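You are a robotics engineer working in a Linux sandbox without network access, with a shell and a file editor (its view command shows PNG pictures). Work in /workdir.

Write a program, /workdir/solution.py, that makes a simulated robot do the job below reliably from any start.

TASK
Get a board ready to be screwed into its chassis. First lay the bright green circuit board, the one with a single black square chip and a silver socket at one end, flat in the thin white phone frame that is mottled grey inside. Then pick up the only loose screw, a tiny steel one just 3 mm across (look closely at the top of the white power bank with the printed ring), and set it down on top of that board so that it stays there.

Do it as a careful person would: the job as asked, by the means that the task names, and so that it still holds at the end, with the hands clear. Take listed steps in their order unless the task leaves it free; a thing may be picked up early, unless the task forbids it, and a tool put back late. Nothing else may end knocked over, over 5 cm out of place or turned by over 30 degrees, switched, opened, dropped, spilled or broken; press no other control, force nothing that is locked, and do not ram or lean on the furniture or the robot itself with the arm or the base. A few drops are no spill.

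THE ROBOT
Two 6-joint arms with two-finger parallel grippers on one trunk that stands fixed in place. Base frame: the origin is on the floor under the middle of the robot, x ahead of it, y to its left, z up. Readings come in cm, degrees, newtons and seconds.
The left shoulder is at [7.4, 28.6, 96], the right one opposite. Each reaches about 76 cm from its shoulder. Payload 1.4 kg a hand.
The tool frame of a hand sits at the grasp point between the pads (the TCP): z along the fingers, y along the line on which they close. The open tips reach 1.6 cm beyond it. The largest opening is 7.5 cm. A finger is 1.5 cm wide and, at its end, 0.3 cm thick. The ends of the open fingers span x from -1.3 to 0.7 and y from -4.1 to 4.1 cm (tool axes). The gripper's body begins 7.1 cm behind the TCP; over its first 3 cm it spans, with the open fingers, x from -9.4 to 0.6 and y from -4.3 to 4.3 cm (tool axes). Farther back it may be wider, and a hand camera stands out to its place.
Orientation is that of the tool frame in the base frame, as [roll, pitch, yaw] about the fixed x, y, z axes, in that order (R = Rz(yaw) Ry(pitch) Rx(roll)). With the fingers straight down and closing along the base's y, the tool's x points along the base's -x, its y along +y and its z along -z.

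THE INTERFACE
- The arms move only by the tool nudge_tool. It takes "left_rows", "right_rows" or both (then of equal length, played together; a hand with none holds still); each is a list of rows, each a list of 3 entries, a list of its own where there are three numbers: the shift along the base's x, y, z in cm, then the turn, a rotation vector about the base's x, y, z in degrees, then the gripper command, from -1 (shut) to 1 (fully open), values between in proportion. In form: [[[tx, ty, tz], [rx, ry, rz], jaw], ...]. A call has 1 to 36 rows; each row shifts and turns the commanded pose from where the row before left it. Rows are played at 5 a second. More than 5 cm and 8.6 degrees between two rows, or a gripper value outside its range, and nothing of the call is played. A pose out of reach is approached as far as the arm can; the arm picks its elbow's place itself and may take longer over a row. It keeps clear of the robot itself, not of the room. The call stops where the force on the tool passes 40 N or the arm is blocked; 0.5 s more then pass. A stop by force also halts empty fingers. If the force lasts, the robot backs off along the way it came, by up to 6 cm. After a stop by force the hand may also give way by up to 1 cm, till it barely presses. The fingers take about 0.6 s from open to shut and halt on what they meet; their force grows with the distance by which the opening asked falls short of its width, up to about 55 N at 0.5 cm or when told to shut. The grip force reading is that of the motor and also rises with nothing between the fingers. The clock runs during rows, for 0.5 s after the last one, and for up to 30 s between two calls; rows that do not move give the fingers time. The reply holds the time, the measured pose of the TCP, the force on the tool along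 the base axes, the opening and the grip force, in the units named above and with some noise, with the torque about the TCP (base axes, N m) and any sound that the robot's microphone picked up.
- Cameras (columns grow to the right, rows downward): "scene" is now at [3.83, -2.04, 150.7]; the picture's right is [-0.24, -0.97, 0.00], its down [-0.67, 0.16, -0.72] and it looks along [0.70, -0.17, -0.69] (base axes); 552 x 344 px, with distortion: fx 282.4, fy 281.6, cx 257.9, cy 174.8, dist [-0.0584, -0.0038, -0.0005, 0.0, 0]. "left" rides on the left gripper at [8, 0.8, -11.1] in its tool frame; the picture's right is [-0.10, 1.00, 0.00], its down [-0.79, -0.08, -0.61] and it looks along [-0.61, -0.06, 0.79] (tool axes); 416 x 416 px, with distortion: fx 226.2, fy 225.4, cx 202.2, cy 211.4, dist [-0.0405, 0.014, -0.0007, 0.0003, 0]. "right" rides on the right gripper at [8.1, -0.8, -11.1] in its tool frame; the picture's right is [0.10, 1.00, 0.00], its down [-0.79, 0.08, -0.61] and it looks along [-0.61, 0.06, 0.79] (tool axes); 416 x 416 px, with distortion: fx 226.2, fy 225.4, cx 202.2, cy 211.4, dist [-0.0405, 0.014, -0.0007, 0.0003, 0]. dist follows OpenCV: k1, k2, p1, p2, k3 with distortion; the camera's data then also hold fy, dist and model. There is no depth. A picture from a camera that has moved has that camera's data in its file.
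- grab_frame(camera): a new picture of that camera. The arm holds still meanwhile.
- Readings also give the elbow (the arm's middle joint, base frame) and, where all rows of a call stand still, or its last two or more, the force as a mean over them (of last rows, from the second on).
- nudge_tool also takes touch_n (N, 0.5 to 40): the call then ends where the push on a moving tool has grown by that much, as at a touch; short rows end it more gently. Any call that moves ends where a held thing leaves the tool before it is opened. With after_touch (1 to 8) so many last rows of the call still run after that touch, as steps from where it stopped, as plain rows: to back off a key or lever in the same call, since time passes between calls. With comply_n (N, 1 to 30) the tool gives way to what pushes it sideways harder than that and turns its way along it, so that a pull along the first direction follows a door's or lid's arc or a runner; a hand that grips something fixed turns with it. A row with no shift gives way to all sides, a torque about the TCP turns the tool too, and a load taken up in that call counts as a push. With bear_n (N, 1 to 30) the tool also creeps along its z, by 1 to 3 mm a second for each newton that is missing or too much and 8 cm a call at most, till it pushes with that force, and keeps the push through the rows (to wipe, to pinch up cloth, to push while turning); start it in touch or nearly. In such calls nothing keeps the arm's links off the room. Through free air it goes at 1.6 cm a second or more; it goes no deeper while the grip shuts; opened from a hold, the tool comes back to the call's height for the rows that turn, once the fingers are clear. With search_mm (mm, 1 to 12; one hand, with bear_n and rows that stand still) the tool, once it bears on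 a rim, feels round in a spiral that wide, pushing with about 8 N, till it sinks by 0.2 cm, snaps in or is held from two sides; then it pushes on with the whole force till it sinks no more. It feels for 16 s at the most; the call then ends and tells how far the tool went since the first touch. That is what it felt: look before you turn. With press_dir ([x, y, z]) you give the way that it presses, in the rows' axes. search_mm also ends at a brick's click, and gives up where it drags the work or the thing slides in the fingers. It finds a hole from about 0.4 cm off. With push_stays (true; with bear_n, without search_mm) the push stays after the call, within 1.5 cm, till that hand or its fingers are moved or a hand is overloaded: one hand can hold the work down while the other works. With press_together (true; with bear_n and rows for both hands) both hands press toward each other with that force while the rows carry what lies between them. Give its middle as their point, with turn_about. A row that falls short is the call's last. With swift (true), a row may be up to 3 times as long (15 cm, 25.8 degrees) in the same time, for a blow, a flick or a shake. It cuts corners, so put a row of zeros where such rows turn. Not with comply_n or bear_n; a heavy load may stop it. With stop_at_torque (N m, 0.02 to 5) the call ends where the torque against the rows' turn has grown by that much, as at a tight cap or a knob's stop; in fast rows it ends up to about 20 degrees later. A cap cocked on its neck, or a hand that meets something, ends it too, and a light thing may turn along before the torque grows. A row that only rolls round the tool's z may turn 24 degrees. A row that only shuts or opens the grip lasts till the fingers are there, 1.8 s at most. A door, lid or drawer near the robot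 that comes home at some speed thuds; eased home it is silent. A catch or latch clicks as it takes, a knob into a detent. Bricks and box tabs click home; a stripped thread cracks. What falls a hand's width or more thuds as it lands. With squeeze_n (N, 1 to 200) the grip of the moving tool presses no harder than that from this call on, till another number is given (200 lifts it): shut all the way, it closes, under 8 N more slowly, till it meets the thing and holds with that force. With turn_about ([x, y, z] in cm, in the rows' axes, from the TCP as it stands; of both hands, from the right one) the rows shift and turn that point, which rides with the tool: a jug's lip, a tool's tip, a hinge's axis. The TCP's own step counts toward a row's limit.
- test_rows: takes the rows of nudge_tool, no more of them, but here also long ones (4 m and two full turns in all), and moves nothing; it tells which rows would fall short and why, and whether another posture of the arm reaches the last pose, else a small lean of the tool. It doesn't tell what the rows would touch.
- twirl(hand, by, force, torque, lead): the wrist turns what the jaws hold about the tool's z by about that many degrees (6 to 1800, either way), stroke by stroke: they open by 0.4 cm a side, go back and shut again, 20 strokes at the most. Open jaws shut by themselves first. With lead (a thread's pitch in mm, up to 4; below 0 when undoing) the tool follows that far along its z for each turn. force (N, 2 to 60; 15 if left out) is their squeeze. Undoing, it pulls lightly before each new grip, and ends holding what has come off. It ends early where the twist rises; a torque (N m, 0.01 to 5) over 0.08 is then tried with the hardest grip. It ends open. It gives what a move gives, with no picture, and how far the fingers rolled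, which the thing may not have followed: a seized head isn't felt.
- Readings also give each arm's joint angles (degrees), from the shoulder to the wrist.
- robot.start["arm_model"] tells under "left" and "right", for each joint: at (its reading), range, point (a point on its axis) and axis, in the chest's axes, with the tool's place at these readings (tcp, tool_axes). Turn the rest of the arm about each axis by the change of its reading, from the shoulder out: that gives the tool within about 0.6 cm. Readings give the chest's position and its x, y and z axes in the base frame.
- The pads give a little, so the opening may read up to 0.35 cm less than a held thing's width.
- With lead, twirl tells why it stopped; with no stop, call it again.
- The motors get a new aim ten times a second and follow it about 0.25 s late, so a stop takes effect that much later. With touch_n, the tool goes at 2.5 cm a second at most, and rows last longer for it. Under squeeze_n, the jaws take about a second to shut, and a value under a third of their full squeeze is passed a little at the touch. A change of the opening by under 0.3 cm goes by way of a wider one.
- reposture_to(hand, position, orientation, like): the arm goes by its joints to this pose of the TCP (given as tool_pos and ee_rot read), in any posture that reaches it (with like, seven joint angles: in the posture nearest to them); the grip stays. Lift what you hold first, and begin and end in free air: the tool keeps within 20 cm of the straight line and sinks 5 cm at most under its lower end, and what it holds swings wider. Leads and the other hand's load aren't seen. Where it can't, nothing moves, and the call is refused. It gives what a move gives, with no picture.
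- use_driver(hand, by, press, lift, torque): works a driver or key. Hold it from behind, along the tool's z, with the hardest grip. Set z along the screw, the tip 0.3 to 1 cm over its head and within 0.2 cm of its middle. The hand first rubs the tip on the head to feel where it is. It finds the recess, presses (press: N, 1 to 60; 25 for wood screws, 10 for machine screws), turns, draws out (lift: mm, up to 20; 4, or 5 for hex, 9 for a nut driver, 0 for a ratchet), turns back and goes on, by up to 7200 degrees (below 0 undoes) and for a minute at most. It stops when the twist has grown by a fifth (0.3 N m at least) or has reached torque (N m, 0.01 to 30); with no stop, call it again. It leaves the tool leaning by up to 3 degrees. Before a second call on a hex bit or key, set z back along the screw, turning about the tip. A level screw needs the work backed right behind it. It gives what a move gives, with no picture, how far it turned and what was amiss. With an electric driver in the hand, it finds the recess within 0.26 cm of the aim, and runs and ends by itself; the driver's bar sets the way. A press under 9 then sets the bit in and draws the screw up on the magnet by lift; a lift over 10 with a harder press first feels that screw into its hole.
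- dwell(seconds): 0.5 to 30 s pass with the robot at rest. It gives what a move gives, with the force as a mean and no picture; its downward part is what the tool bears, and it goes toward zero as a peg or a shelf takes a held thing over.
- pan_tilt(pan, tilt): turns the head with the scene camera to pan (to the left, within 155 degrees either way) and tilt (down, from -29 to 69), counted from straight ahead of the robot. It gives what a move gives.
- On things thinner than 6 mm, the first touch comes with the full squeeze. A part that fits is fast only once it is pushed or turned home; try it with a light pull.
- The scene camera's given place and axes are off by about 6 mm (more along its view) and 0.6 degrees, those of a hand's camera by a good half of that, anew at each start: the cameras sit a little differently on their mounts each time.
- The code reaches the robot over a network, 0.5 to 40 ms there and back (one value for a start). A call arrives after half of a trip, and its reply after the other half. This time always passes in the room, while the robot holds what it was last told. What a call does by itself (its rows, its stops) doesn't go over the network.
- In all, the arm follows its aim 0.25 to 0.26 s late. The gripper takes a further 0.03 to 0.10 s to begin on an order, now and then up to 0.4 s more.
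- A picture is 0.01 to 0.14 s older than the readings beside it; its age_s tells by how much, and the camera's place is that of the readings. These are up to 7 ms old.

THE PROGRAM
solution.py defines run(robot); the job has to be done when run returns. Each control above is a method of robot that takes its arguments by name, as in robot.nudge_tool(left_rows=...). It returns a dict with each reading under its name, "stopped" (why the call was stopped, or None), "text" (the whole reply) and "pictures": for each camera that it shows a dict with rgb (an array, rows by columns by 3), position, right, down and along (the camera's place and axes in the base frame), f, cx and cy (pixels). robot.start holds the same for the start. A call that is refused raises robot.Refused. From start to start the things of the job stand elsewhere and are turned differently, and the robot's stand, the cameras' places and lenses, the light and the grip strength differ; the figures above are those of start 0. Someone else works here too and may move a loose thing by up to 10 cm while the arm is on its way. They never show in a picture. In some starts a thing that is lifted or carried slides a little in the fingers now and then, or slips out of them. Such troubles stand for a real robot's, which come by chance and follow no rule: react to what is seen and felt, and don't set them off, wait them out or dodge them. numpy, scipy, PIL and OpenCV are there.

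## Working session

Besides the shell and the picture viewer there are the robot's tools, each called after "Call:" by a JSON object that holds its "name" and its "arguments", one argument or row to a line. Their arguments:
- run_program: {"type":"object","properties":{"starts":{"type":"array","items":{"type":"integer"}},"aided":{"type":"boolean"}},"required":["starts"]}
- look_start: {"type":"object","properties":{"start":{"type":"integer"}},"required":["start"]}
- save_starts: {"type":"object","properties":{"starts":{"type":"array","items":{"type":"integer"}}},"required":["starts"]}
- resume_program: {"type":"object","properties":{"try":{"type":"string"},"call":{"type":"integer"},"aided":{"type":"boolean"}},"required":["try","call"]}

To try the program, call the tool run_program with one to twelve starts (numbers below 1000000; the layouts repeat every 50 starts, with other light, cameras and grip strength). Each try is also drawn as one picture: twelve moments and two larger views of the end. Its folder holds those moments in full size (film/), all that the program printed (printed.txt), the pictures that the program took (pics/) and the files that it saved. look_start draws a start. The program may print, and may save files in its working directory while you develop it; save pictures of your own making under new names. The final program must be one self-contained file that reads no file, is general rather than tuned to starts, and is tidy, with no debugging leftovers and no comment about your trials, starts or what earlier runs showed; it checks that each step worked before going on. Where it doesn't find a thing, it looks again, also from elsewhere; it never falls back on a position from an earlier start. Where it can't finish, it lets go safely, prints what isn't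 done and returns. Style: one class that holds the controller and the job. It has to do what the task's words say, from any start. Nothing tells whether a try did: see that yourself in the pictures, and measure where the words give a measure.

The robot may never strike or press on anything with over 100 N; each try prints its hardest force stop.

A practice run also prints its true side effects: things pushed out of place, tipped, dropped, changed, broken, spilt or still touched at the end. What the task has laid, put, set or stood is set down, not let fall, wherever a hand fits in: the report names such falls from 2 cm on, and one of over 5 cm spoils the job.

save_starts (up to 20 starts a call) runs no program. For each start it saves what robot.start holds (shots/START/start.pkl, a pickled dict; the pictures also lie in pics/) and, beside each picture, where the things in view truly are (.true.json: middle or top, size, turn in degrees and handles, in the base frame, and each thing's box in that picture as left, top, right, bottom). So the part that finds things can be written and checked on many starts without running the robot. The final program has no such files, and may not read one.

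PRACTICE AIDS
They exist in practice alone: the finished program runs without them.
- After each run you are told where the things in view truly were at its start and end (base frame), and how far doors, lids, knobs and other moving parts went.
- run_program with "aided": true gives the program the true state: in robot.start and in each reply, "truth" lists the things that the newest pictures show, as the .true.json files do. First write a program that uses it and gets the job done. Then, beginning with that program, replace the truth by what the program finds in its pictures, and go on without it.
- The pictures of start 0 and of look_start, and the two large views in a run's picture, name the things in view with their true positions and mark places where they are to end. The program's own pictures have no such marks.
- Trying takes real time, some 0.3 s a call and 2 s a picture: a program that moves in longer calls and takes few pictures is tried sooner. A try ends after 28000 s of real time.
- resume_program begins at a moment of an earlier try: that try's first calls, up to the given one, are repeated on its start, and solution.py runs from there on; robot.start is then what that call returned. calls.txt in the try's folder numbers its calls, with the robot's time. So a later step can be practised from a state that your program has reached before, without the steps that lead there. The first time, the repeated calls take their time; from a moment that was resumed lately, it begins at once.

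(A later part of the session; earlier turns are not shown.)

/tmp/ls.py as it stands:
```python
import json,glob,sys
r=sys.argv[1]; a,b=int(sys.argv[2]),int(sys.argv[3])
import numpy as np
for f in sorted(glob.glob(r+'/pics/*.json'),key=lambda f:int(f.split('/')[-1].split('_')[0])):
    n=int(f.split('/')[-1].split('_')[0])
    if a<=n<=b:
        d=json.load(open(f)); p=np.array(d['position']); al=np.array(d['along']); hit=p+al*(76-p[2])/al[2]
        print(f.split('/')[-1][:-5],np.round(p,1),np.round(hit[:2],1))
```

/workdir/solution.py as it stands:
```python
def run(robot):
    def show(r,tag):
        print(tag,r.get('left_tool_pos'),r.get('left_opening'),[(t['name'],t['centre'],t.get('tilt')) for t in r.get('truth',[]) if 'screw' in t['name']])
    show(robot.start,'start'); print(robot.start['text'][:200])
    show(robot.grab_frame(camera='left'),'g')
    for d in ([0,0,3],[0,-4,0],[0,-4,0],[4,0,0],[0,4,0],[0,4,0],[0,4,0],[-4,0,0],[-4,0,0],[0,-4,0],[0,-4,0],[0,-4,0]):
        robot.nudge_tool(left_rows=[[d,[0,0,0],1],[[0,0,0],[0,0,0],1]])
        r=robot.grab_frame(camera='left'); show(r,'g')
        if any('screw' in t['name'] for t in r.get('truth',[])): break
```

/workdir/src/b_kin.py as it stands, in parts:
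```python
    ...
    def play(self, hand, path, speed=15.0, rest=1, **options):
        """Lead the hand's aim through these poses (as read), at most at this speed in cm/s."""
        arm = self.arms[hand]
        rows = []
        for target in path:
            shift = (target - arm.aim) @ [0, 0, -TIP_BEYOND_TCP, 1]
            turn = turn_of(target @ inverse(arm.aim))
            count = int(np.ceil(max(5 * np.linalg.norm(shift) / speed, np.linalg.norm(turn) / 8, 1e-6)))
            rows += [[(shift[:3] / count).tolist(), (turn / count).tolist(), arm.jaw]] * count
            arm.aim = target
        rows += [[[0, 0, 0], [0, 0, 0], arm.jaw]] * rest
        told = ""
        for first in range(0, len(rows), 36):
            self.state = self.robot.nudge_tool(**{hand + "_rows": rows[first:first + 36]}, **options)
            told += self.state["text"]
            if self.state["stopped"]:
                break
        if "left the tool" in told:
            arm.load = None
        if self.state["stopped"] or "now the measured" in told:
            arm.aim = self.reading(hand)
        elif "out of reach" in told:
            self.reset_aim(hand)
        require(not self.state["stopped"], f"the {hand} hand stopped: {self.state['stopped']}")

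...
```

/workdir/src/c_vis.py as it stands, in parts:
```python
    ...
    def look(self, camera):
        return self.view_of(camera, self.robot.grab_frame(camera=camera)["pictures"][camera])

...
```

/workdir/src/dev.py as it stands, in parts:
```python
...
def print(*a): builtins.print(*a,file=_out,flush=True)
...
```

```bash
cd /workdir; cat /tmp/m1.py; ls runs/069_start229/pics; cp final_v2.py solution.py
```

```text
import cv2,sys,numpy as np
d=sys.argv[1]; ims=[]
for a in sys.argv[2:]:
    n,*r=a.split(':')
    im=cv2.imread(f'/workdir/runs/{d}/pics/{n}.png')
    if r:
        x,y,w=map(int,r[0].split(',')); im=im[max(0,y-w):y+w,max(0,x-w):x+w]
    im=cv2.resize(im,(520,520),interpolation=cv2.INTER_CUBIC)
    cv2.putText(im,n,(5,15),0,.5,(0,255,255),1); ims.append(im)
while len(ims)%3: ims.append(ims[0]*0)
cv2.imwrite('/workdir/view/a.png',np.vstack([np.hstack(ims[i:i+3]) for i in range(0,len(ims),3)]))
112_left.json
112_left.png
115_left.json
115_left.png
117_left.json
117_left.png
119_left.json
119_left.png
```

```bash
cd /workdir; python3 /tmp/m1.py 068_start229 121_left 123_left 126_left 128_left 130_left 135_left
```

```text
(no output)
```

View /workdir/view/a.png

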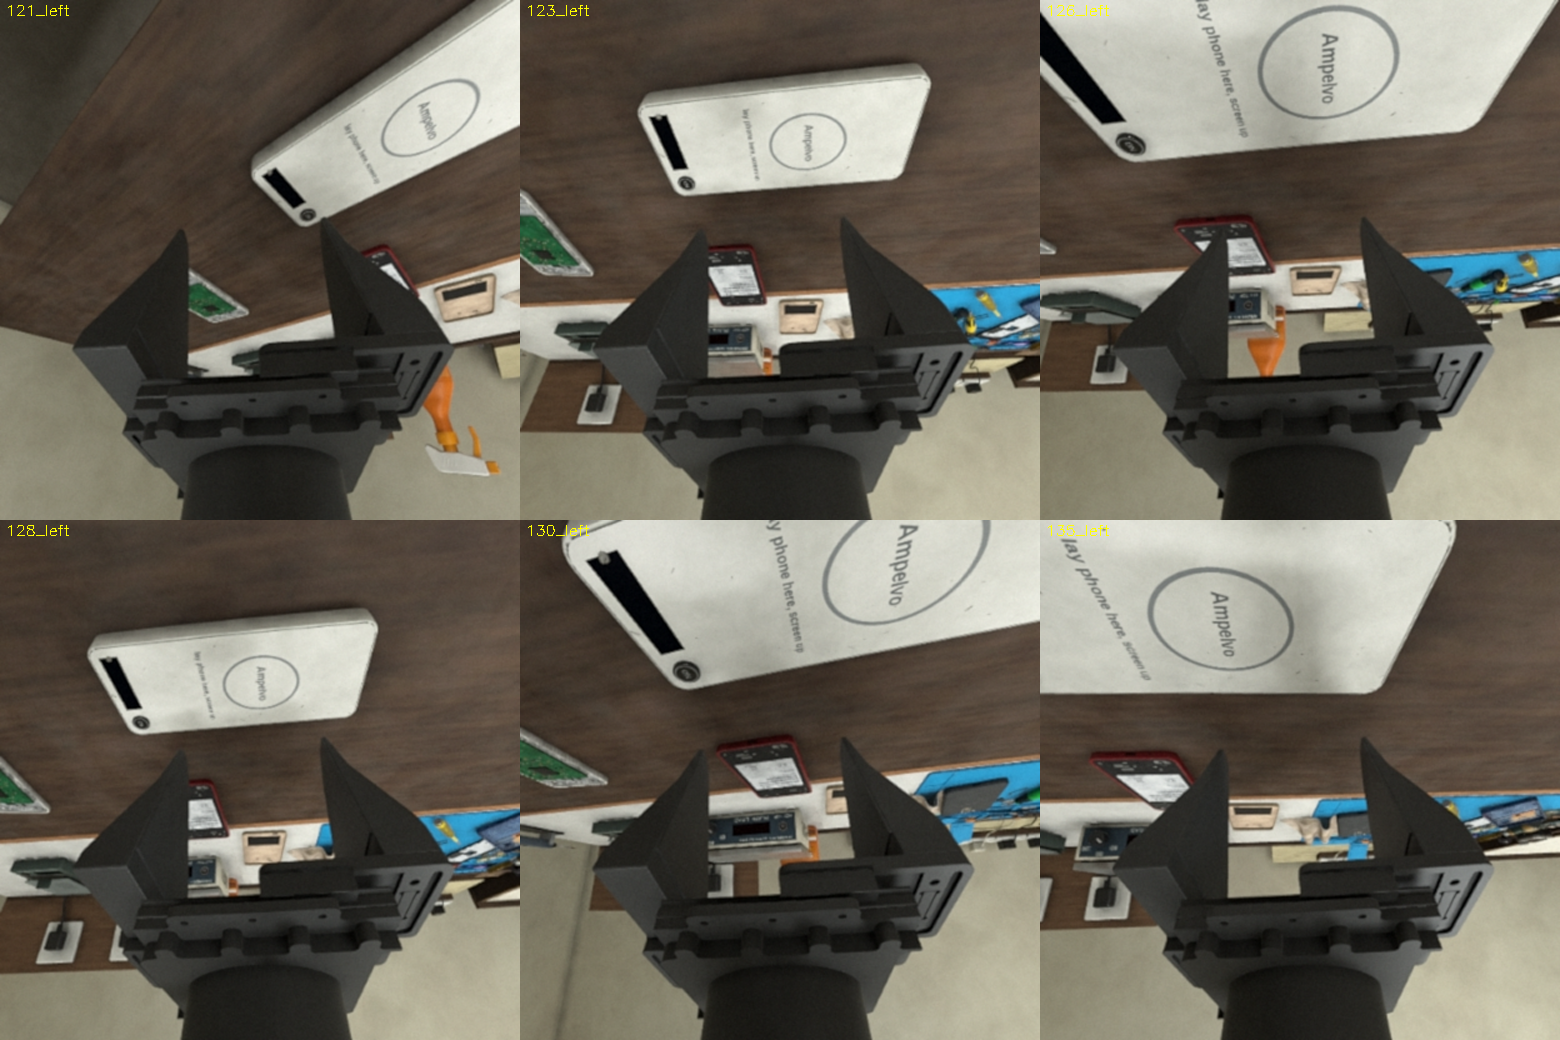

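```bash
cd /workdir; python3 /tmp/ls.py runs/068_start225 190 330 | head -40; sed -n 150,260p runs/068_start225/calls.txt | tr '\n' ';' | sed 's/nudge_tool/n/g;s/grab_frame/G/g'
```

```text
197_scene [  3.   -0.5 149.2] [56.1 -4.3]
199_right [ 32.6 -14.5  95.1] [54.5  2.8]
203_left [31.9 17.8 95.9] [58.3 14.7]
205_left [36.  17.  88.1] [65.6 14.5]
207_left [34.4  3.1 95.6] [ 50.2 -15.6]
209_left [33.3 20.5 96.1] [54.1 10.3]
213_left [35.8 21.6 91.4] [54.  14.1]
221_left [35. 22. 89.] [48.  16.4]
230_left [34.6 22.1 88.5] [48.3 16.3]
240_left [33.8 22.  88.5] [47.5 16.4]
250_left [34.6 22.  88.6] [48.3 16.4]
262_left [34.3 22.  88.6] [47.9 16.4]
269_left [31.4 17.2 95.1] [57.2 14.9]
271_left [36.1 16.6 88. ] [65.9 14.4]
274_left [33.2 20.8 95.2] [53.6 11.1]
277_left [38.4 21.2 93.4] [51.  15.4]
284_left [38.1 21.3 91.3] [47.1 16.9]
293_left [36.8 21.8 90.6] [46.9 16.7]
310_left [28.5 12.7 82.3] [ 62.4 -19.4]
321_left [31.  10.8 93.3] [48.7 -6.8]
326_right [32.5 -6.2 88.4] [46.3  9.6]
328_right [32.1 -4.3 88.4] [46.2 12.1]
150 228.7 s n;151 230.0 s n;152 230.9 s n;153 231.8 s n;154 232.8 s n;155 233.7 s n;156 233.7 s G;157 235.8 s n;158 237.1 s n;159 238.5 s n;160 239.8 s n;161 241.7 s n;162 243.2 s n;163 244.6 s n;164 248.7 s n;165 249.7 s pan_tilt;166 249.7 s G;167 255.0 s n;168 255.0 s G;169 259.9 s n;170 263.2 s n;171 263.2 s G;172 265.9 s n;173 266.0 s G;174 271.2 s n;175 271.2 s G;176 274.4 s n;177 274.4 s G;178 278.8 s n;179 280.4 s n;180 280.4 s G;181 284.1 s n;182 287.2 s n;183 288.5 s n;184 289.4 s n;185 290.4 s n;186 291.3 s n;187 292.2 s n;188 292.2 s G;189 294.0 s n;190 297.3 s n;191 298.6 s n;192 299.5 s n;193 300.5 s n;194 301.4 s n;195 302.3 s n;196 302.3 s G;197 304.1 s n;198 307.4 s n;199 310.5 s n;200 311.9 s n;201 312.8 s n;202 313.7 s n;203 314.6 s n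;204 315.6 s n;205 315.6 s G;206 317.3 s n;207 320.4 s n;208 323.5 s n;209 324.9 s n;210 325.8 s n;211 326.7 s n;212 327.6 s n;213 328.6 s n;214 328.6 s G;215 330.3 s n;216 333.4 s n;217 336.5 s n;218 339.6 s n;219 342.8 s n;220 344.1 s n;221 345.0 s n;222 345.9 s n;223 346.9 s n;224 347.8 s n;225 347.8 s G;226 350.1 s n;227 351.4 s n;228 353.2 s n;229 354.9 s n;230 356.8 s n;231 358.9 s n;232 358.9 s G;233 361.5 s n;234 361.6 s G;235 364.0 s n;236 364.1 s G;237 365.9 s n;238 368.0 s n;239 368.1 s G;240 371.6 s n;241 374.7 s n;242 376.0 s n;243 377.0 s n;244 377.9 s n;245 378.8 s n;246 378.8 s G;247 380.5 s n;248 383.8 s n;249 385.2 s n;250 386.1 s n;251 387.0 s n;252 387.9 s n;253 388.9 s n;254 388.9 s G;255 391.3 s n;256 392.5 s n;257 393.8 s n;258 394.9 s n;259 396.2 s n;260 397.6 s n;
```

```bash
cd /workdir; sed -n 260,300p runs/068_start225/calls.txt | tr '\n' ';' | sed 's/nudge_tool/n/g;s/grab_frame/G/g';  python3 /tmp/ls.py runs/068_start225 321 480 | head -60; python3 /tmp/m1.py 068_start225 277_left 293_left 310_left 321_left 326_right 328_right
```

```text
260 397.6 s n;261 398.7 s n;262 399.8 s n;263 401.1 s n;264 402.8 s n;265 403.9 s n;266 405.0 s n;267 406.3 s n;268 407.9 s n;269 412.0 s n;270 412.0 s G;271 415.9 s n;272 417.2 s n;273 418.1 s n;274 419.1 s n;275 420.0 s n;276 420.9 s n;277 422.2 s n;278 424.2 s n;279 428.1 s n;280 428.1 s G;281 431.7 s n;282 436.2 s n;283 439.4 s n;284 445.1 s n;285 445.1 s G;286 446.8 s n;287 446.8 s G;288 450.7 s n;289 452.0 s n;290 452.9 s n;291 453.8 s n;292 454.8 s n;293 455.7 s n;294 456.6 s n;295 456.6 s G;296 458.3 s n;297 461.9 s n;298 465.2 s n;299 466.5 s n;300 467.4 s n;321_left [31.  10.8 93.3] [48.7 -6.8]
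326_right [32.5 -6.2 88.4] [46.3  9.6]
328_right [32.1 -4.3 88.4] [46.2 12.1]
337_right [31.8 -4.7 86.3] [41.6  7. ]
347_right [31.7 -5.2 86.3] [41.4  6.2]
361_left [29.7 12.5 93.8] [47.9 -4.7]
365_right [ 32.2 -14.3  95. ] [53.8  3.3]
368_left [30.6 17.8 95.7] [57.4 14.8]
370_left [35.9 16.9 88.1] [66.1 14.6]
372_left [30.9 17.3 94.6] [55.6 15.8]
374_left [36.  14.4 87.9] [65.2  7.3]
376_left [31.3 17.5 95.4] [55. 15.]
378_left [36.1 20.  88.1] [66.5 22. ]
381_left [21.2 13.9 93.6] [35.5 -6.3]
384_right [ 29.3 -16.   93.4] [52.5  3.4]
387_left [28.8 21.  94.1] [49.5  8.8]
389_left [40.3 11.3 94. ] [60.4 -3.5]
393_right [ 20.  -17.3  93.2] [39.   5.9]
396_left [18.6 22.7 94. ] [37.9  6.8]
399_right [ 38.8 -14.6  93.7] [63.9  1.7]
402_left [38.4 20.  94.2] [61.   9.9]
406_right [ 27.4 -23.6  93.2] [ 53.9 -11. ]
409_left [27.2 28.5 93.9] [51.4 23.4]
412_right [ 37.6 -22.9  93.4] [ 64.8 -12.5]
415_left [37.6 28.2 93.4] [60.9 23.9]
417_left [27.  35.1 93.3] [49.8 37.7]
419_left [38.  36.  93.1] [61.8 37.8]
423_left [30.3 11.4 81.9] [ 69.6 -25.4]
432_left [29.7 11.8 79.9] [47.2 -4.4]
441_left [29.9 11.6 79.8] [47.7 -5.2]
452_left [30.1 11.8 79.9] [47.4 -4.5]
465_left [30.1 11.6 79.8] [47.8 -4.9]
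472_left [35.2  8.6 92.5] [44.  -0.5]
479_scene [  3.   -0.5 149.2] [56.1 -4.3]
```

View /workdir/view/a.png

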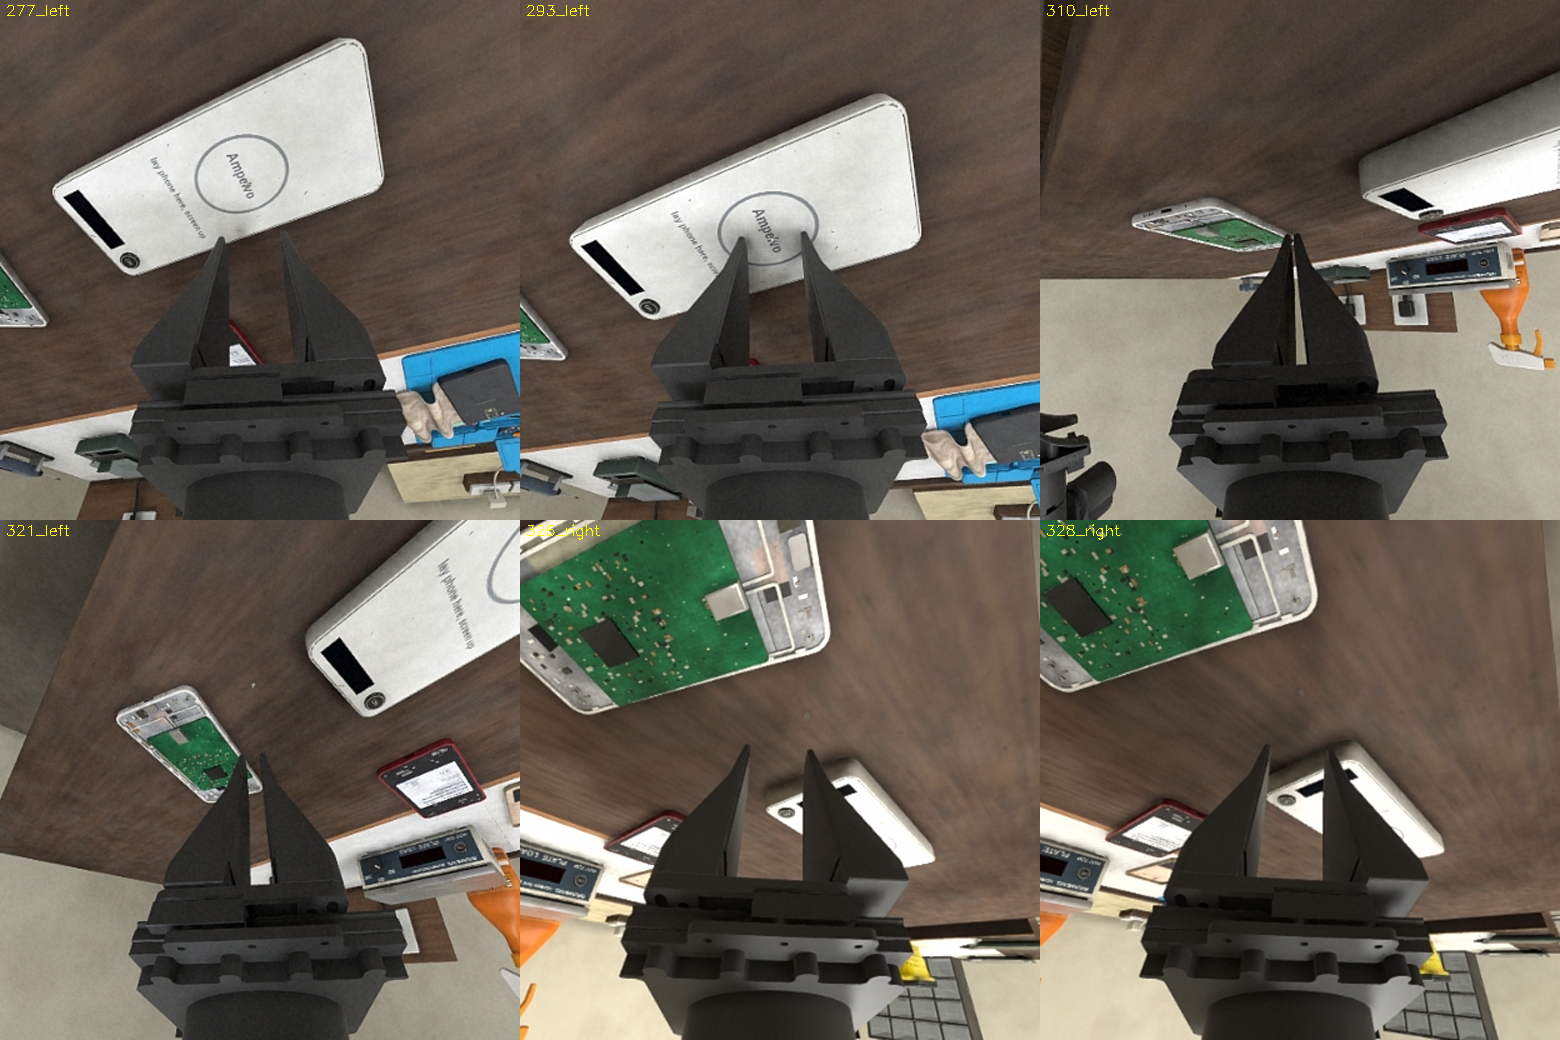

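```bash
cd /workdir; cat /tmp/t26.py; ls -d runs/05[5-9]_* runs/06[0-5]_* | tr '\n' ' '; f=$(ls runs/064_*/out.txt | head -1); grep -v "spot\|trace" $f | cut -c1-200 | head -50
```

```text
N=12
class Cyc(Dev):
    tilt=None; tpos=None
    def look(s,c):
        v=super().look(c); t=s.truth.get('tiny loose screw')
        if t: s.tilt,s.tpos=t['tilt'],np.array(t['centre'])
        return v
    def sight_screw(s,v,t):
        s.tgt=super().sight_screw(v,t); return s.tgt
    def narrow(s,h):
        t=s.state['clock']; super().narrow(h); s.pre=(s.opening(h),s.state['clock']-t); s.z0=s.reading(h)[2,3]
    def grasp(s,h,thing):
        s.z0=s.reading(h)[2,3]; s.note+=' X %.2f Y %.2f'%tuple(apply(inverse(s.where(h)),s.tgt)[:2]); super().grasp(h,thing)
    def set_jaw(s,h,o,**k):
        try: super().set_jaw(h,o,**k)
        finally:
            if o==0: s.note+=' pre %.2f(%.0fs) > %.2f/%.0f rise %.2f'%(*s.pre,s.opening(h),s.state[h+'_finger_force'],s.reading(h)[2,3]-s.z0)
def closeup(j,h):
    j.tilt=j.tpos=None
    for k in range(2):
        y=j.bearing(h,j.screw); P=apply(pose(j.screw,(0,0,y)),(6-2*k,0,0)); P[2]=j.screw[2]+1.5
        for t,z in ((FRAME,78.2),(BANK,79.5)):
            if min(distance_outside(t,j.places[t.name],s*P+(1-s)*j.screw) for s in (1,.7,.4))<3: P[2]=max(P[2],z)
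        for lean in range(34-8*k,48,3):
            T=resting_pose(P,y,lean)
            if j.reaches(h,T): break
        j.travel(h,raised(T,2.5)); j.travel(h,T); j.look(h); j.rise(h,80)
        if j.tilt is not None: return
def body(j):
    for h in HANDS: j.calibrate_mount(h,j.robot.start['pictures'][h])
    j.survey(); rng=np.random.default_rng(int(j.places['board'][0,3]*100))
    j.find_screw(); j.bare_view=SimpleNamespace(name='left'); bad=0; j.search_board=lambda _:require(False,'')
    home=apply(inverse(j.places['power bank']),j.screw); done=0
    for n in range(N):
      h='left' if j.support or rng.random()<.6 else 'right'
      if j.stance(h,j.screw,3,14).lean>20: h=other_hand(h) if not j.support else h
      j.note=''; R=['CYCLE',h[0],'bank' if j.support else 'wood']; S=j.screw.copy()
      try:
        try:
            if j.tilt:
                j.poor_grips.append(True); R+=['STAND',sum(j.poor_grips)%2]; j.stand_screw_up(); R+=[j.note]
            else:
              L0=int(rng.choice([14,20,22])); R+=['L0',L0]; lean=j.pick_screw(h,L0); R+=['L',lean,j.note]
              if not j.holds_shank(h): j.release(h); R+=['HEAD']
              else:
                L=min(46,lean+24); R+=['put',L]; done+=1
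                if done==5: R+=['DROP']; j.rise(h); j.travel(h,resting_pose(apply(j.places['power bank'],j.relay_spot())+[0,0,.7],j.bearing(h,j.screw),46)); j.screw=np.r_[j.where(h)[:2,3],76]; j.support=None; j.release(h)
                else:
                  j.put_screw(h,BANK,home if done<4 else j.relay_spot(),L)
                  if done<4: j.screw[2]=77.8
                  else: j.support=None; j.screw[2]=76
        except RuntimeError as e:
            R+=[j.note,'FAIL',str(e)[-40:].replace(' ','_')]; j.let_go()
        w=j.screw.copy(); j.rise(h,80)
        try: j.find_screw()
        except RuntimeError: R+=['SEARCH2']; j.find_screw()
        h=j.nearer_hand(j.screw); j.park(other_hand(h)); closeup(j,h)
        print(*R,'-> tilt',j.tilt,'off %.1f'%np.linalg.norm((j.screw-w)[:2]))
        if j.tilt is None and 'STAND' in R: j.tilt=1
      except RuntimeError as e:
        print(*R,'TROUBLE',e); break
def run(robot): guarded(robot,body,Cyc)
runs/055_start154 runs/056_start154 runs/057_start151 runs/058_start151 runs/059_start151 runs/060_start154 runs/061_start154 runs/062_start154 runs/063_start162 runs/063_start163 runs/063_start164 runs/063_start165 runs/063_start166 runs/063_start167 runs/063_start168 runs/063_start169 runs/064_start170 runs/064_start171 runs/064_start172 runs/064_start173 runs/064_start174 runs/064_start175 runs/064_start176 runs/064_start177 runs/065_start178 runs/065_start179 runs/065_start180 runs/065_start181 runs/065_start182 runs/065_start183 runs/065_start184 runs/065_start185   look#0 scene t=8 board[44.5, -17.5, 76.3]/77.0/0
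survey {'power bank': (array([41.45, 15.9 , 76.  ]), 91), 'frame': (array([55.4 , -6.55, 76.  ]), 65), 'board': (array([ 42.95, -16.55,  76.  ]), 78)}
  look#1 left t=12 board[44.5, -17.5, 76.3]/77.0/0
  look#2 left t=15 board[44.5, -17.5, 76.3]/77.0/0 screw[42.9, 16.9, 77.9]/-90.0/0
    specks bank 21.5@[43.  16.6] 4.4@[44.1  5.9] 3.6@[44.3 14.4]
FOUND [43.   16.64 77.8 ] power bank
  look#3 left t=18 board[44.5, -17.5, 76.3]/77.0/0
    jaw 3.0 l true [42.46 14.84 85.31] lag [-0.23  0.03 -0.58] [0.3 0.8 0. ] F [0.04, -0.78, -1.35] op 2.99 0.0  19.8
  look#4 left t=22 board[44.5, -17.5, 76.3]/77.0/0
    specks bank 25.3@[43.1 16.6] 5.8@[44.1  6. ] 3.6@[40.   7.4]
    poised l true [43.87 16.4  79.47] lag [ 0.15 -0.01  0.33] [-0.2 -0.4 -0. ] F [-1.6, 1.1, 1.7] op 2.99 0.1  25.1
    down l true [43.4  16.58 78.01] lag [ 0.22 -0.05  0.47] [-0.2 -0.7  0.1] F [-0.1, -0.7, 2.9] op 2.99 0.0  30.3
  look#5 left t=30 board[44.5, -17.5, 76.3]/77.0/0
    specks bank 15.5@[43.  16.4] 4.8@[45.2 16. ] 3.5@[41.6 16.4]
    sighted miss [-0.58  0.23 -0.03]
    poised l true [42.96 16.44 78.68] lag [-0.23  0.08 -0.47] [ 0.2  0.5 -0.1] F [-1.9, 0.2, -1.0] op 2.99 0.1  35.6
    down l true [42.75 16.54 78.21] lag [ 0.24 -0.04  0.49] [-0.2 -0.7  0.1] F [1.2, -1.4, 1.8] op 2.99 0.0  40.8
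  look#6 left t=41 board[44.5, -17.5, 76.3]/77.0/0
    specks bank 13.8@[43.1 16.4] 3.7@[45.6 14.2] 3.0@[44.2 16.3]
    sighted miss [ 0.09  0.01 -0.23]
    landed miss [-0.13  0.06  0.2 ] [0.  0.2 0.1] l true [42.75 16.54 78.15] lag [ 0.24 -0.04  0.49] [-0.2 -0.7  0.1] F [1.2, -1.4, 1.8] op 2.99 0.0  40.8
    jaw 1.2 l true [42.74 16.56 78.13] lag [ 0.24 -0.02  0.47] [-0.1 -0.6  0.1] F [-0.6, 0.13, 1.73] op 1.19 0.1  42.4
    jaw 0.7 l true [42.73 16.56 78.12] lag [ 0.23 -0.02  0.46] [-0.1 -0.6  0. ] F [-0.45, 0.16, 2.02] op 0.81 0.1  43.5
    jaw 1.1 l true [42.73 16.56 78.12] lag [ 0.23 -0.02  0.46] [-0.1 -0.6  0. ] F [-0.47, 0.08, 1.84] op 1.1 0.0  44.6
    jaw 0.7 l true [42.72 16.53 78.11] lag [ 0.22 -0.05  0.45] [-0.2 -0.6 -0. ] F [-0.58, 0.1, 2.14] op 0.72 0.0  45.8
    jaw 0.0 l true [42.74 16.52 78.17] lag [ 0.23 -0.05  0.51] [-0.2 -0.7  0. ] F [-0.44, 0.11, 2.61] op 0.0 1.1  47.1
    jaw 0.7 l true [42.71 16.53 78.19] lag [ 0.21 -0.05  0.53] [-0.2 -0.6 -0. ] F [-0.68, 0.15, 1.95] op 0.61 0.0  48.3
  look#7 left t=52 board[44.5, -17.5, 76.3]/77.0/0
  look#8 left t=55 board[44.5, -17.5, 76.3]/77.0/0 screw[42.9, 16.9, 77.9]/-80.0/0
    specks bank 25.7@[43.  16.6] 3.3@[41.7 16.9] 2.6@[44.1 16.7]
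FOUND [42.96 16.62 77.8 ] power bank
  look#9 left t=59 board[44.5, -17.5, 76.3]/77.0/0 screw[42.9, 16.9, 77.9]/-80.0/0
CYCLE l bank  X -0.06 Y 0.01 pre 0.72(5s) > 0.00/1 rise 0.06 FAIL the_fingers_missed_the_screw -> tilt 0 off 0.3
  look#10 left t=62 board[44.5, -17.5, 76.3]/77.0/0
    jaw 3.0 l true [42.39 15.04 85.5 ] lag [-0.12  0.15 -0.66] [0.1 0.8 0.4] F [1.82, -0.24, -1.62] op 2.99 0.0  63.5
  look#11 left t=65 board[44.5, -17.5, 76.3]/77.0/0
    specks bank 17.3@[43.2 16.6] 4.1@[40.   7.3] 3.3@[45. 15.]
    poised l true [43.66 16.44 79.39] lag [ 0.07 -0.01  0.25] [-0.1 -0.3 -0.1] F [-2.8, 0.9, 0.6] op 2.99 0.0  69.0
    down l true [43.19 16.57 78.05] lag [ 0.18 -0.03  0.49] [-0.3 -0.5  0.1] F [-2.3, 0.0, 2.5] op 2.99 0.1  74.2
  look#12 left t=74 board[44.5, -17.5, 76.3]/77.0/0
    specks bank 17.3@[43.  16.4] 6.4@[44.3 16.6] 4.6@[45.1 15.5]
    sighted miss [-0.5   0.12 -0.08]
    poised l true [42.98 16.52 78.74] lag [-0.18  0.04 -0.41] [ 0.1  0.5 -0.3] F [2.0, -0.7, -1.1] op 2.99 0.1  79.5
    down l true [42.83 16.58 78.22] lag [ 0.22 -0.06  0.48] [-0.2 -0.7  0. ] F [-0.7, 0.4, 2.3] op 2.99 0.2  84.6
  look#13 left t=85 board[44.5, -17.5, 76.3]/77.0/0
    specks bank 10.3@[43.1 16.4] 5.6@[45.6 14.3] 5.5@[44.8 15. ]
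    sighted miss [-0.15  0.06 -0.2 ]
    landed miss [0.11 0.03 0.23] [-0.2 -0.1 -0.2] l true [42.83 16.58 78.17] lag [ 0.22 -0.06  0.48] [-0.2 -0.7  0. ] F [-0.7, 0.4, 2.3] op 2.99 0.2  84.6
    jaw 1.2 l true [42.84 16.63 78.14] lag [ 0.23 -0.01  0.45] [ 0.1 -0.7 -0. ] F [-1.59, 0.91, 2.13] op 1.22 0.4  86.9
    jaw 0.7 l true [42.86 16.6  78.14] lag [ 0.25 -0.04  0.45] [-0.1 -0.8 -0. ] F [0.21, -0.04, 2.16] op 0.81 0.1  88.6
```

```bash
cd /workdir; grep -h "^CYCLE" runs/06[3-5]_*/out.txt | grep -v "FAIL.*tilt 0" | grep "HEAD\|STAND\|FAIL\|DROP\|TROUB" | cut -c1-170; echo; grep -h "^CYCLE" runs/06[3-5]_*/out.txt | wc -l; grep -h "^CYCLE" runs/0[3-5]*/out.txt | wc -l;  grep -h "^CYCLE" runs/0[3-6]*/out.txt | grep HEAD | sed 's/.*> \([0-9.]*\)\/.* tilt \([A-Za-z0-9]*\).*/\1 \2/' | sort | uniq -c
```

```text
CYCLE l bank L 18  pre 0.69(4s) > 0.21/24 rise 0.00 HEAD -> tilt 0 off 0.6
CYCLE l bank  pre 0.72(21s) > 0.00/0 rise 0.01 FAIL the_fingers_missed_the_screw TROUBLE the screw is nowhere to be seen
CYCLE l bank L 14  pre 0.78(8s) > 0.24/10 rise -0.04 HEAD -> tilt 115 off 0.4
CYCLE l bank L 14  pre 0.71(10s) > 0.22/21 rise -0.00 HEAD -> tilt 0 off 0.1
CYCLE l bank L 14  pre 0.74(4s) > 0.22/19 rise -0.00 HEAD -> tilt 0 off 0.3
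CYCLE r wood L 14  pre 0.78(5s) > 0.08/5 rise 0.01 put 10 TROUBLE the screw is nowhere to be seen
CYCLE l bank L 14  pre 0.69(5s) > 0.20/24 rise -0.01 HEAD -> tilt 0 off 0.4
CYCLE r wood L 14  pre 0.70(6s) > 0.21/24 rise 0.04 HEAD -> tilt 0 off 0.3
CYCLE l bank L 14  pre 0.70(6s) > 0.21/21 rise 0.01 HEAD -> tilt 0 off 0.4
CYCLE l wood L 14  pre 0.70(4s) > 0.22/22 rise 0.01 HEAD -> tilt 0 off 0.4
CYCLE r wood L 14  pre 0.75(8s) > 0.23/11 rise -0.02 HEAD -> tilt 0 off 0.7
CYCLE r wood L 14  pre 0.75(4s) > 0.23/17 rise -0.02 HEAD -> tilt 0 off 0.4
CYCLE l wood L 14  pre 0.72(4s) > 0.20/19 rise -0.02 HEAD -> tilt 0 off 0.5
CYCLE l bank L 14  pre 0.70(8s) > 0.21/24 rise 0.03 HEAD -> tilt 0 off 0.5
CYCLE l bank L 14  pre 0.80(4s) > 0.24/10 rise -0.01 HEAD -> tilt 0 off 0.3
CYCLE l bank L 14  pre 0.79(4s) > 0.24/9 rise -0.01 HEAD -> tilt 0 off 0.6
CYCLE r wood L 14  pre 0.73(5s) > 0.22/20 rise -0.00 HEAD -> tilt 0 off 0.1
CYCLE l wood L 14  pre 0.77(14s) > 0.24/10 rise 0.00 HEAD -> tilt 0 off 2.1
CYCLE l wood L 14  pre 0.75(8s) > 0.22/19 rise -0.02 HEAD -> tilt 0 off 1.4
CYCLE r wood L 14  X 0.21 Y -0.14 pre 0.70(4s) > 0.06/13 rise -0.01 put 22  X 0.21 Y -0.14 pre 0.70(4s) > 0.06/13 rise -0.01 FAIL the_screw_has_slipped_from_the_fingers T
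CYCLE l wood L 14  X 0.15 Y 0.11 pre 0.76(6s) > 0.25/9 rise 0.00 HEAD -> tilt 116 off 0.4
CYCLE l wood L 16  X 0.35 Y -0.08 pre 0.74(6s) > 0.22/18 rise -0.01 HEAD -> tilt 0 off 0.2
CYCLE l wood  X 0.04 Y 0.16 pre 0.80(4s) > 0.00/0 rise -0.01 FAIL the_fingers_missed_the_screw TROUBLE the screw is nowhere to be seen
CYCLE r wood  X 0.07 Y -0.11 pre 0.74(3s) > 0.00/0 rise 0.10 FAIL the_fingers_missed_the_screw -> tilt 90 off 0.2
CYCLE l wood L0 14 L 14  X 0.01 Y 0.18 pre 0.70(3s) > 0.03/13 rise 0.03 put 38 DROP -> tilt 0 off 2.9
CYCLE l bank L0 20  X 0.43 Y -0.12 pre 0.72(16s) > 0.00/0 rise 0.01 FAIL the_fingers_missed_the_screw TROUBLE the left hand can't reach its goal
CYCLE r wood L0 20 L 26  X 0.40 Y 0.03 pre 0.76(3s) > 0.07/7 rise 0.02 put 46 DROP -> tilt 0 off 0.9
CYCLE l bank L0 22  X 0.40 Y -0.08 pre 0.69(6s) > 0.00/10 rise 0.08 FAIL the_fingers_missed_the_screw -> tilt 116 off 1.2
CYCLE l bank STAND 1  X 0.26 Y 0.14 pre 0.72(6s) > 0.00/0 rise 0.00 FAIL the_fingers_missed_the_screw -> tilt 116 off 0.2
CYCLE l bank STAND 0  X 0.35 Y 0.09 pre 0.72(7s) > 0.21/19 rise -0.01 -> tilt 116 off 0.4
CYCLE l wood STAND 1  X 0.59 Y 0.12 pre 0.75(5s) > 0.00/0 rise -0.00 FAIL the_fingers_missed_the_screw -> tilt 116 off 0.5
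CYCLE l wood STAND 0  X 0.28 Y -0.05 pre 0.72(8s) > 0.21/22 rise -0.00 -> tilt 116 off 0.6
CYCLE l wood STAND 1  X 0.49 Y -0.09 pre 0.72(6s) > 0.21/22 rise 0.03 -> tilt 0 off 2.1
CYCLE l wood L0 14 L 14  X 0.46 Y -0.02 pre 0.70(3s) > 0.20/25 rise 0.00 HEAD -> tilt 0 off 0.0
CYCLE l wood L0 22 L 22  X 0.28 Y 0.05 pre 0.80(4s) > 0.06/3 rise -0.00 put 46 DROP -> tilt 116 off 0.4
CYCLE r wood STAND 1  X 0.24 Y -0.01 pre 0.78(9s) > 0.00/0 rise 0.01 FAIL the_fingers_missed_the_screw -> tilt 115 off 1.0
CYCLE l wood L0 14 L 14  X 0.35 Y -0.05 pre 0.72(11s) > 0.08/9 rise -0.00 put 38 DROP -> tilt 0 off 0.5
CYCLE l wood L0 14 L 14  X 0.52 Y 0.02 pre 0.72(6s) > 0.23/20 rise 0.02 HEAD -> tilt 0 off 0.5

217
441
      3 0.20 0
      4 0.21 0
      6 0.22 0
      3 0.23 0
      3 0.24 0
      1 0.24 115
      1 0.25 116
```

```bash
cd /workdir; cat > /tmp/x.py <<'E'
import glob,re,numpy as np
R=[]
for f in sorted(glob.glob('runs/06[3-5]*/out.txt')):
    for l in open(f):
        if not l.startswith('CYCLE') or 'STAND' in l: continue
        m=re.search(r'X (-?[\d.]+) Y (-?[\d.]+) pre ([\d.]+)\(\d+s\) > ([\d.]+)/(\d+) rise (-?[\d.]+)',l)
        if not m: continue
        L=re.search(r' L (\d+)',l) or re.search(r'L0 (\d+)',l); L=int(L[1]) if L else 14
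        o='H' if 'HEAD' in l else 'M' if 'missed' in l else 'S'
        R.append((float(m[1]),L,o,f[14:17]))
for lo,hi in ((14,17),(18,30)):
  print('lean',lo,hi)
  for a in np.arange(-.3,.7,.1):
    s=''.join(sorted(o for x,L,o,_ in R if a<=x<a+.1 and lo<=L<=hi)); print('  %.1f'%a,s)
import collections
d=collections.defaultdict(str)
for x,L,o,s in R: d[s]+=o
print(dict(d))
for f in sorted(glob.glob('runs/063*/out.txt')):
    print(f[14:17],''.join('H' if 'HEAD' in l else 'M' if 'missed' in l else 'S' for l in open(f) if l.startswith('CYCLE')))
E
python3 /tmp/x.py; grep -n "PICKED\|sighted miss\|landed miss\|jaw 0.0" runs/066_start154/out.txt | sed -n 1,22p | cut -c1-210
```

```text
lean 14 17
  -0.3 MMS
  -0.2 SSS
  -0.1 MMSSSSSSS
  0.0 MMMMMMMSSSSSSSSSS
  0.1 HMMMSSSSSSSSSSSSS
  0.2 MMMMMSSSSSSSSSSSSSS
  0.3 HMMMMMSSSSSSS
  0.4 H
  0.5 HM
  0.6 M
lean 18 30
  -0.3 
  -0.2 
  -0.1 S
  0.0 MMM
  0.1 MSSSS
  0.2 MSSSSSSSSSS
  0.3 MMMMSSSSSS
  0.4 MMSSSS
  0.5 MMSS
  0.6 MM
{'170': 'MSSSSSSSS', '171': 'SS', '172': 'MMSSMSMSSH', '173': 'SSSSSSMSSSSM', '174': 'SSSSMHMM', '175': 'SSSSSSMSMMSS', '176': 'S', '177': 'MSSSMMMSM', '178': 'MSSSSMSSMMSS', '179': 'SSSMM', '180': 'MMMMMMMMM', '181': 'SSMMMMMMMM', '182': 'SSSSMSSSSSS', '183': 'MMMSMSS', '184': 'SSSMMMMSMHS', '185': 'MSSSSSSSSMH'}
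162 SSHMM
163 H
164 SSSHHSMS
165 SSSSHMSMSSHM
166 SHSSSHMHSSHH
167 MSHMHMSSSSMS
168 SSSMHSHHSSHM
169 SS
25:    sighted miss [-0.01  0.17 -0.03]
26:    landed miss [0.14 0.09 0.03] [0.1 0.3 0. ] r true [ 52.4  -14.64  76.33] lag [0.19 0.2  0.58] [ 0.3 -0.6  0.1] F [-3.9, -2.8, 2.3] op 7.5 0.1  49.1
27:    jaw 0.0 r true [ 52.53 -14.58  76.31] lag [0.32 0.26 0.56] [ 0.3 -0.6  0. ] F [-1.95, -1.08, 1.28] op 5.92 11.5  51.5
37:    landed miss [0.06 0.04 0.14] [ 0.2 -1.4  0. ] r true [60.2  -2.81 77.65] lag [0.38 0.26 0.7 ] [ 0.4 -1.3 -0.1] F [2.3, 0.2, 0.4] op 5.92 10.8  82.8
64:    sighted miss [-0.32  0.21  0.05]
71:    sighted miss [ 0.08 -0.   -0.14]
72:    landed miss [-0.12  0.03  0.1 ] [ 0.   0.  -0.1] l true [52.85 16.51 78.11] lag [ 0.21 -0.12  0.62] [-0.2 -0.7 -0.1] F [0.1, -0.8, 0.8] op 2.95 0.0  146.2
75:    jaw 0.0 l true [52.94 16.57 78.05] lag [ 0.29 -0.06  0.56] [-0.1 -0.8  0. ] F [-4.99, 1.51, 1.51] op 0.22 18.7  150.2
76:    PICKED lean 20 l true [52.94 16.57 78.05] lag [ 0.29 -0.06  0.56] [-0.1 -0.8  0. ] F [-4.99, 1.51, 1.51] op 0.22 18.7  150.2
99:    sighted miss [-0.37 -0.01  0.07]
106:    sighted miss [ 0.01  0.01 -0.19]
107:    landed miss [-0.07  0.03  0.18] [-0.   0.  -0.2] l true [52.74 16.49 78.18] lag [ 0.29 -0.05  0.67] [-0.3 -0.7  0.1] F [-3.9, 1.2, 1.9] op 3.02 0.1  200.1
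110:    jaw 0.0 l true [53.04 16.49 78.1 ] lag [ 0.59 -0.06  0.59] [-0.1 -0.9  0.1] F [-1.11, 0.35, 1.39] op 0.22 17.7  204.9
111:    PICKED lean 20 l true [53.04 16.49 78.1 ] lag [ 0.59 -0.06  0.59] [-0.1 -0.9  0.1] F [-1.11, 0.35, 1.39] op 0.22 17.7  204.9
132:    sighted miss [-0.32  0.08 -0.2 ]
139:    sighted miss [-0.28  0.06 -0.28]
146:    sighted miss [-0.09 -0.03 -0.27]
147:    landed miss [ 0.03 -0.04  0.28] [-0.1 -0.3  0.1] l true [52.49 16.57 78.19] lag [ 0.2  -0.03  0.55] [-0.2 -0.6 -0. ] F [3.7, -0.7, 3.3] op 3.05 0.0  263.6
158:    jaw 0.0 l true [52.76 16.47 78.34] lag [ 0.47 -0.12  0.7 ] [-0.4 -1.   0.1] F [-3.08, 0.85, 2.1] op 0.0 1.9  277.2
194:    sighted miss [-0.6  -0.06 -0.2 ]
201:    sighted miss [-0.19  0.07 -0.4 ]
202:    landed miss [0.04 0.06 0.44] [-0.2 -0.4  0. ] l true [55.74 12.18 78.46] lag [ 0.17 -0.12  0.6 ] [-0.2 -0.6 -0.1] F [-0.7, 0.9, 1.7] op 2.97 0.1  353.4
```

```bash
cd /workdir; cat tools/rv.py | head -40; ls /tmp/*.py | tr '\n' ' '; ls shots | tr '\n' ' '; nproc
```

```text
import pickle,sys,importlib.util,numpy as np,cv2,subprocess
from types import SimpleNamespace
def module(extra=''):
    src=''.join(open('/workdir/src/'+n).read() for n in ('a_head.py','b_kin.py','c_vis.py','d_find.py','e_board.py','f_screw.py','g_job.py'))
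    g={}; exec(src+extra,g); return SimpleNamespace(**g)
M=module()
def job(e):
    j=M.Job.__new__(M.Job); j.state=e['state']; j.arms={h:SimpleNamespace(**{**a,'errors':list(a['errors'])}) for h,a in e['arms'].items()}
    j.places={k:v.copy() for k,v in e['places'].items()}; j.screw=e['screw']; j.support=None; j.misses=[]
    return j,j.view_of(e['cam'],e['pic'])
def load(run): return pickle.load(open('/workdir/runs/%s/log.pkl'%run,'rb'))
def crop(v,p,w=40,s=260):
    u=M.Job.project(v,np.array(p,float)); im=cv2.getRectSubPix(v.rgb,(2*w,2*w),tuple(map(float,u)))
    return cv2.resize(im,(s,s),interpolation=cv2.INTER_CUBIC).clip(0,255).astype(np.uint8)[...,::-1].copy()
def mont(ims,n=6,f='/workdir/view/a.png'):
    while len(ims)%n: ims.append(ims[0]*0)
    cv2.imwrite(f,np.vstack([np.hstack(ims[i:i+n]) for i in range(0,len(ims),n)]))
/tmp/bs.py /tmp/c14.py /tmp/c15.py /tmp/c16.py /tmp/common.py /tmp/creep.py /tmp/crop.py /tmp/d2.py /tmp/d3.py /tmp/d4.py /tmp/d5.py /tmp/det.py /tmp/ds.py /tmp/e.py /tmp/e1.py /tmp/e2.py /tmp/ev2.py /tmp/ev3.py /tmp/f.py /tmp/f2.py /tmp/f3.py /tmp/f4.py /tmp/f5.py /tmp/fm.py /tmp/fz.py /tmp/g1.py /tmp/g2.py /tmp/g3.py /tmp/g4.py /tmp/g5.py /tmp/k1.py /tmp/k2.py /tmp/k3.py /tmp/k4.py /tmp/k5.py /tmp/k6.py /tmp/lean.py /tmp/ls.py /tmp/m1.py /tmp/mk.py /tmp/mk2.py /tmp/p.py /tmp/pl.py /tmp/q.py /tmp/q1.py /tmp/q2.py /tmp/q3.py /tmp/q4.py /tmp/q5.py /tmp/q6.py /tmp/q7.py /tmp/q8.py /tmp/r.py /tmp/r1.py /tmp/reg.py /tmp/s.py /tmp/s2.py /tmp/s3.py /tmp/sl.py /tmp/t.py /tmp/t1.py /tmp/t10.py /tmp/t11.py /tmp/t12.py /tmp/t13.py /tmp/t14.py /tmp/t15.py /tmp/t16.py /tmp/t17.py /tmp/t18.py /tmp/t19.py /tmp/t2.py /tmp/t20.py /tmp/t21.py /tmp/t22.py /tmp/t23.py /tmp/t24.py /tmp/t25.py /tmp/t26.py /tmp/t3.py /tmp/t30.py /tmp/t4.py /tmp/t5.py /tmp/t6.py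 /tmp/t7.py /tmp/t8.py /tmp/t9.py /tmp/v1.py /tmp/v2.py /tmp/v3.py /tmp/weak.py /tmp/ws.py /tmp/ws2.py /tmp/x.py /tmp/z.py 0 1 10 11 12 13 14 15 16 17 18 19 2 20 21 22 23 24 25 26 27 28 29 3 30 31 32 33 34 35 36 37 38 39 4 5 6 7 8 9 2
```

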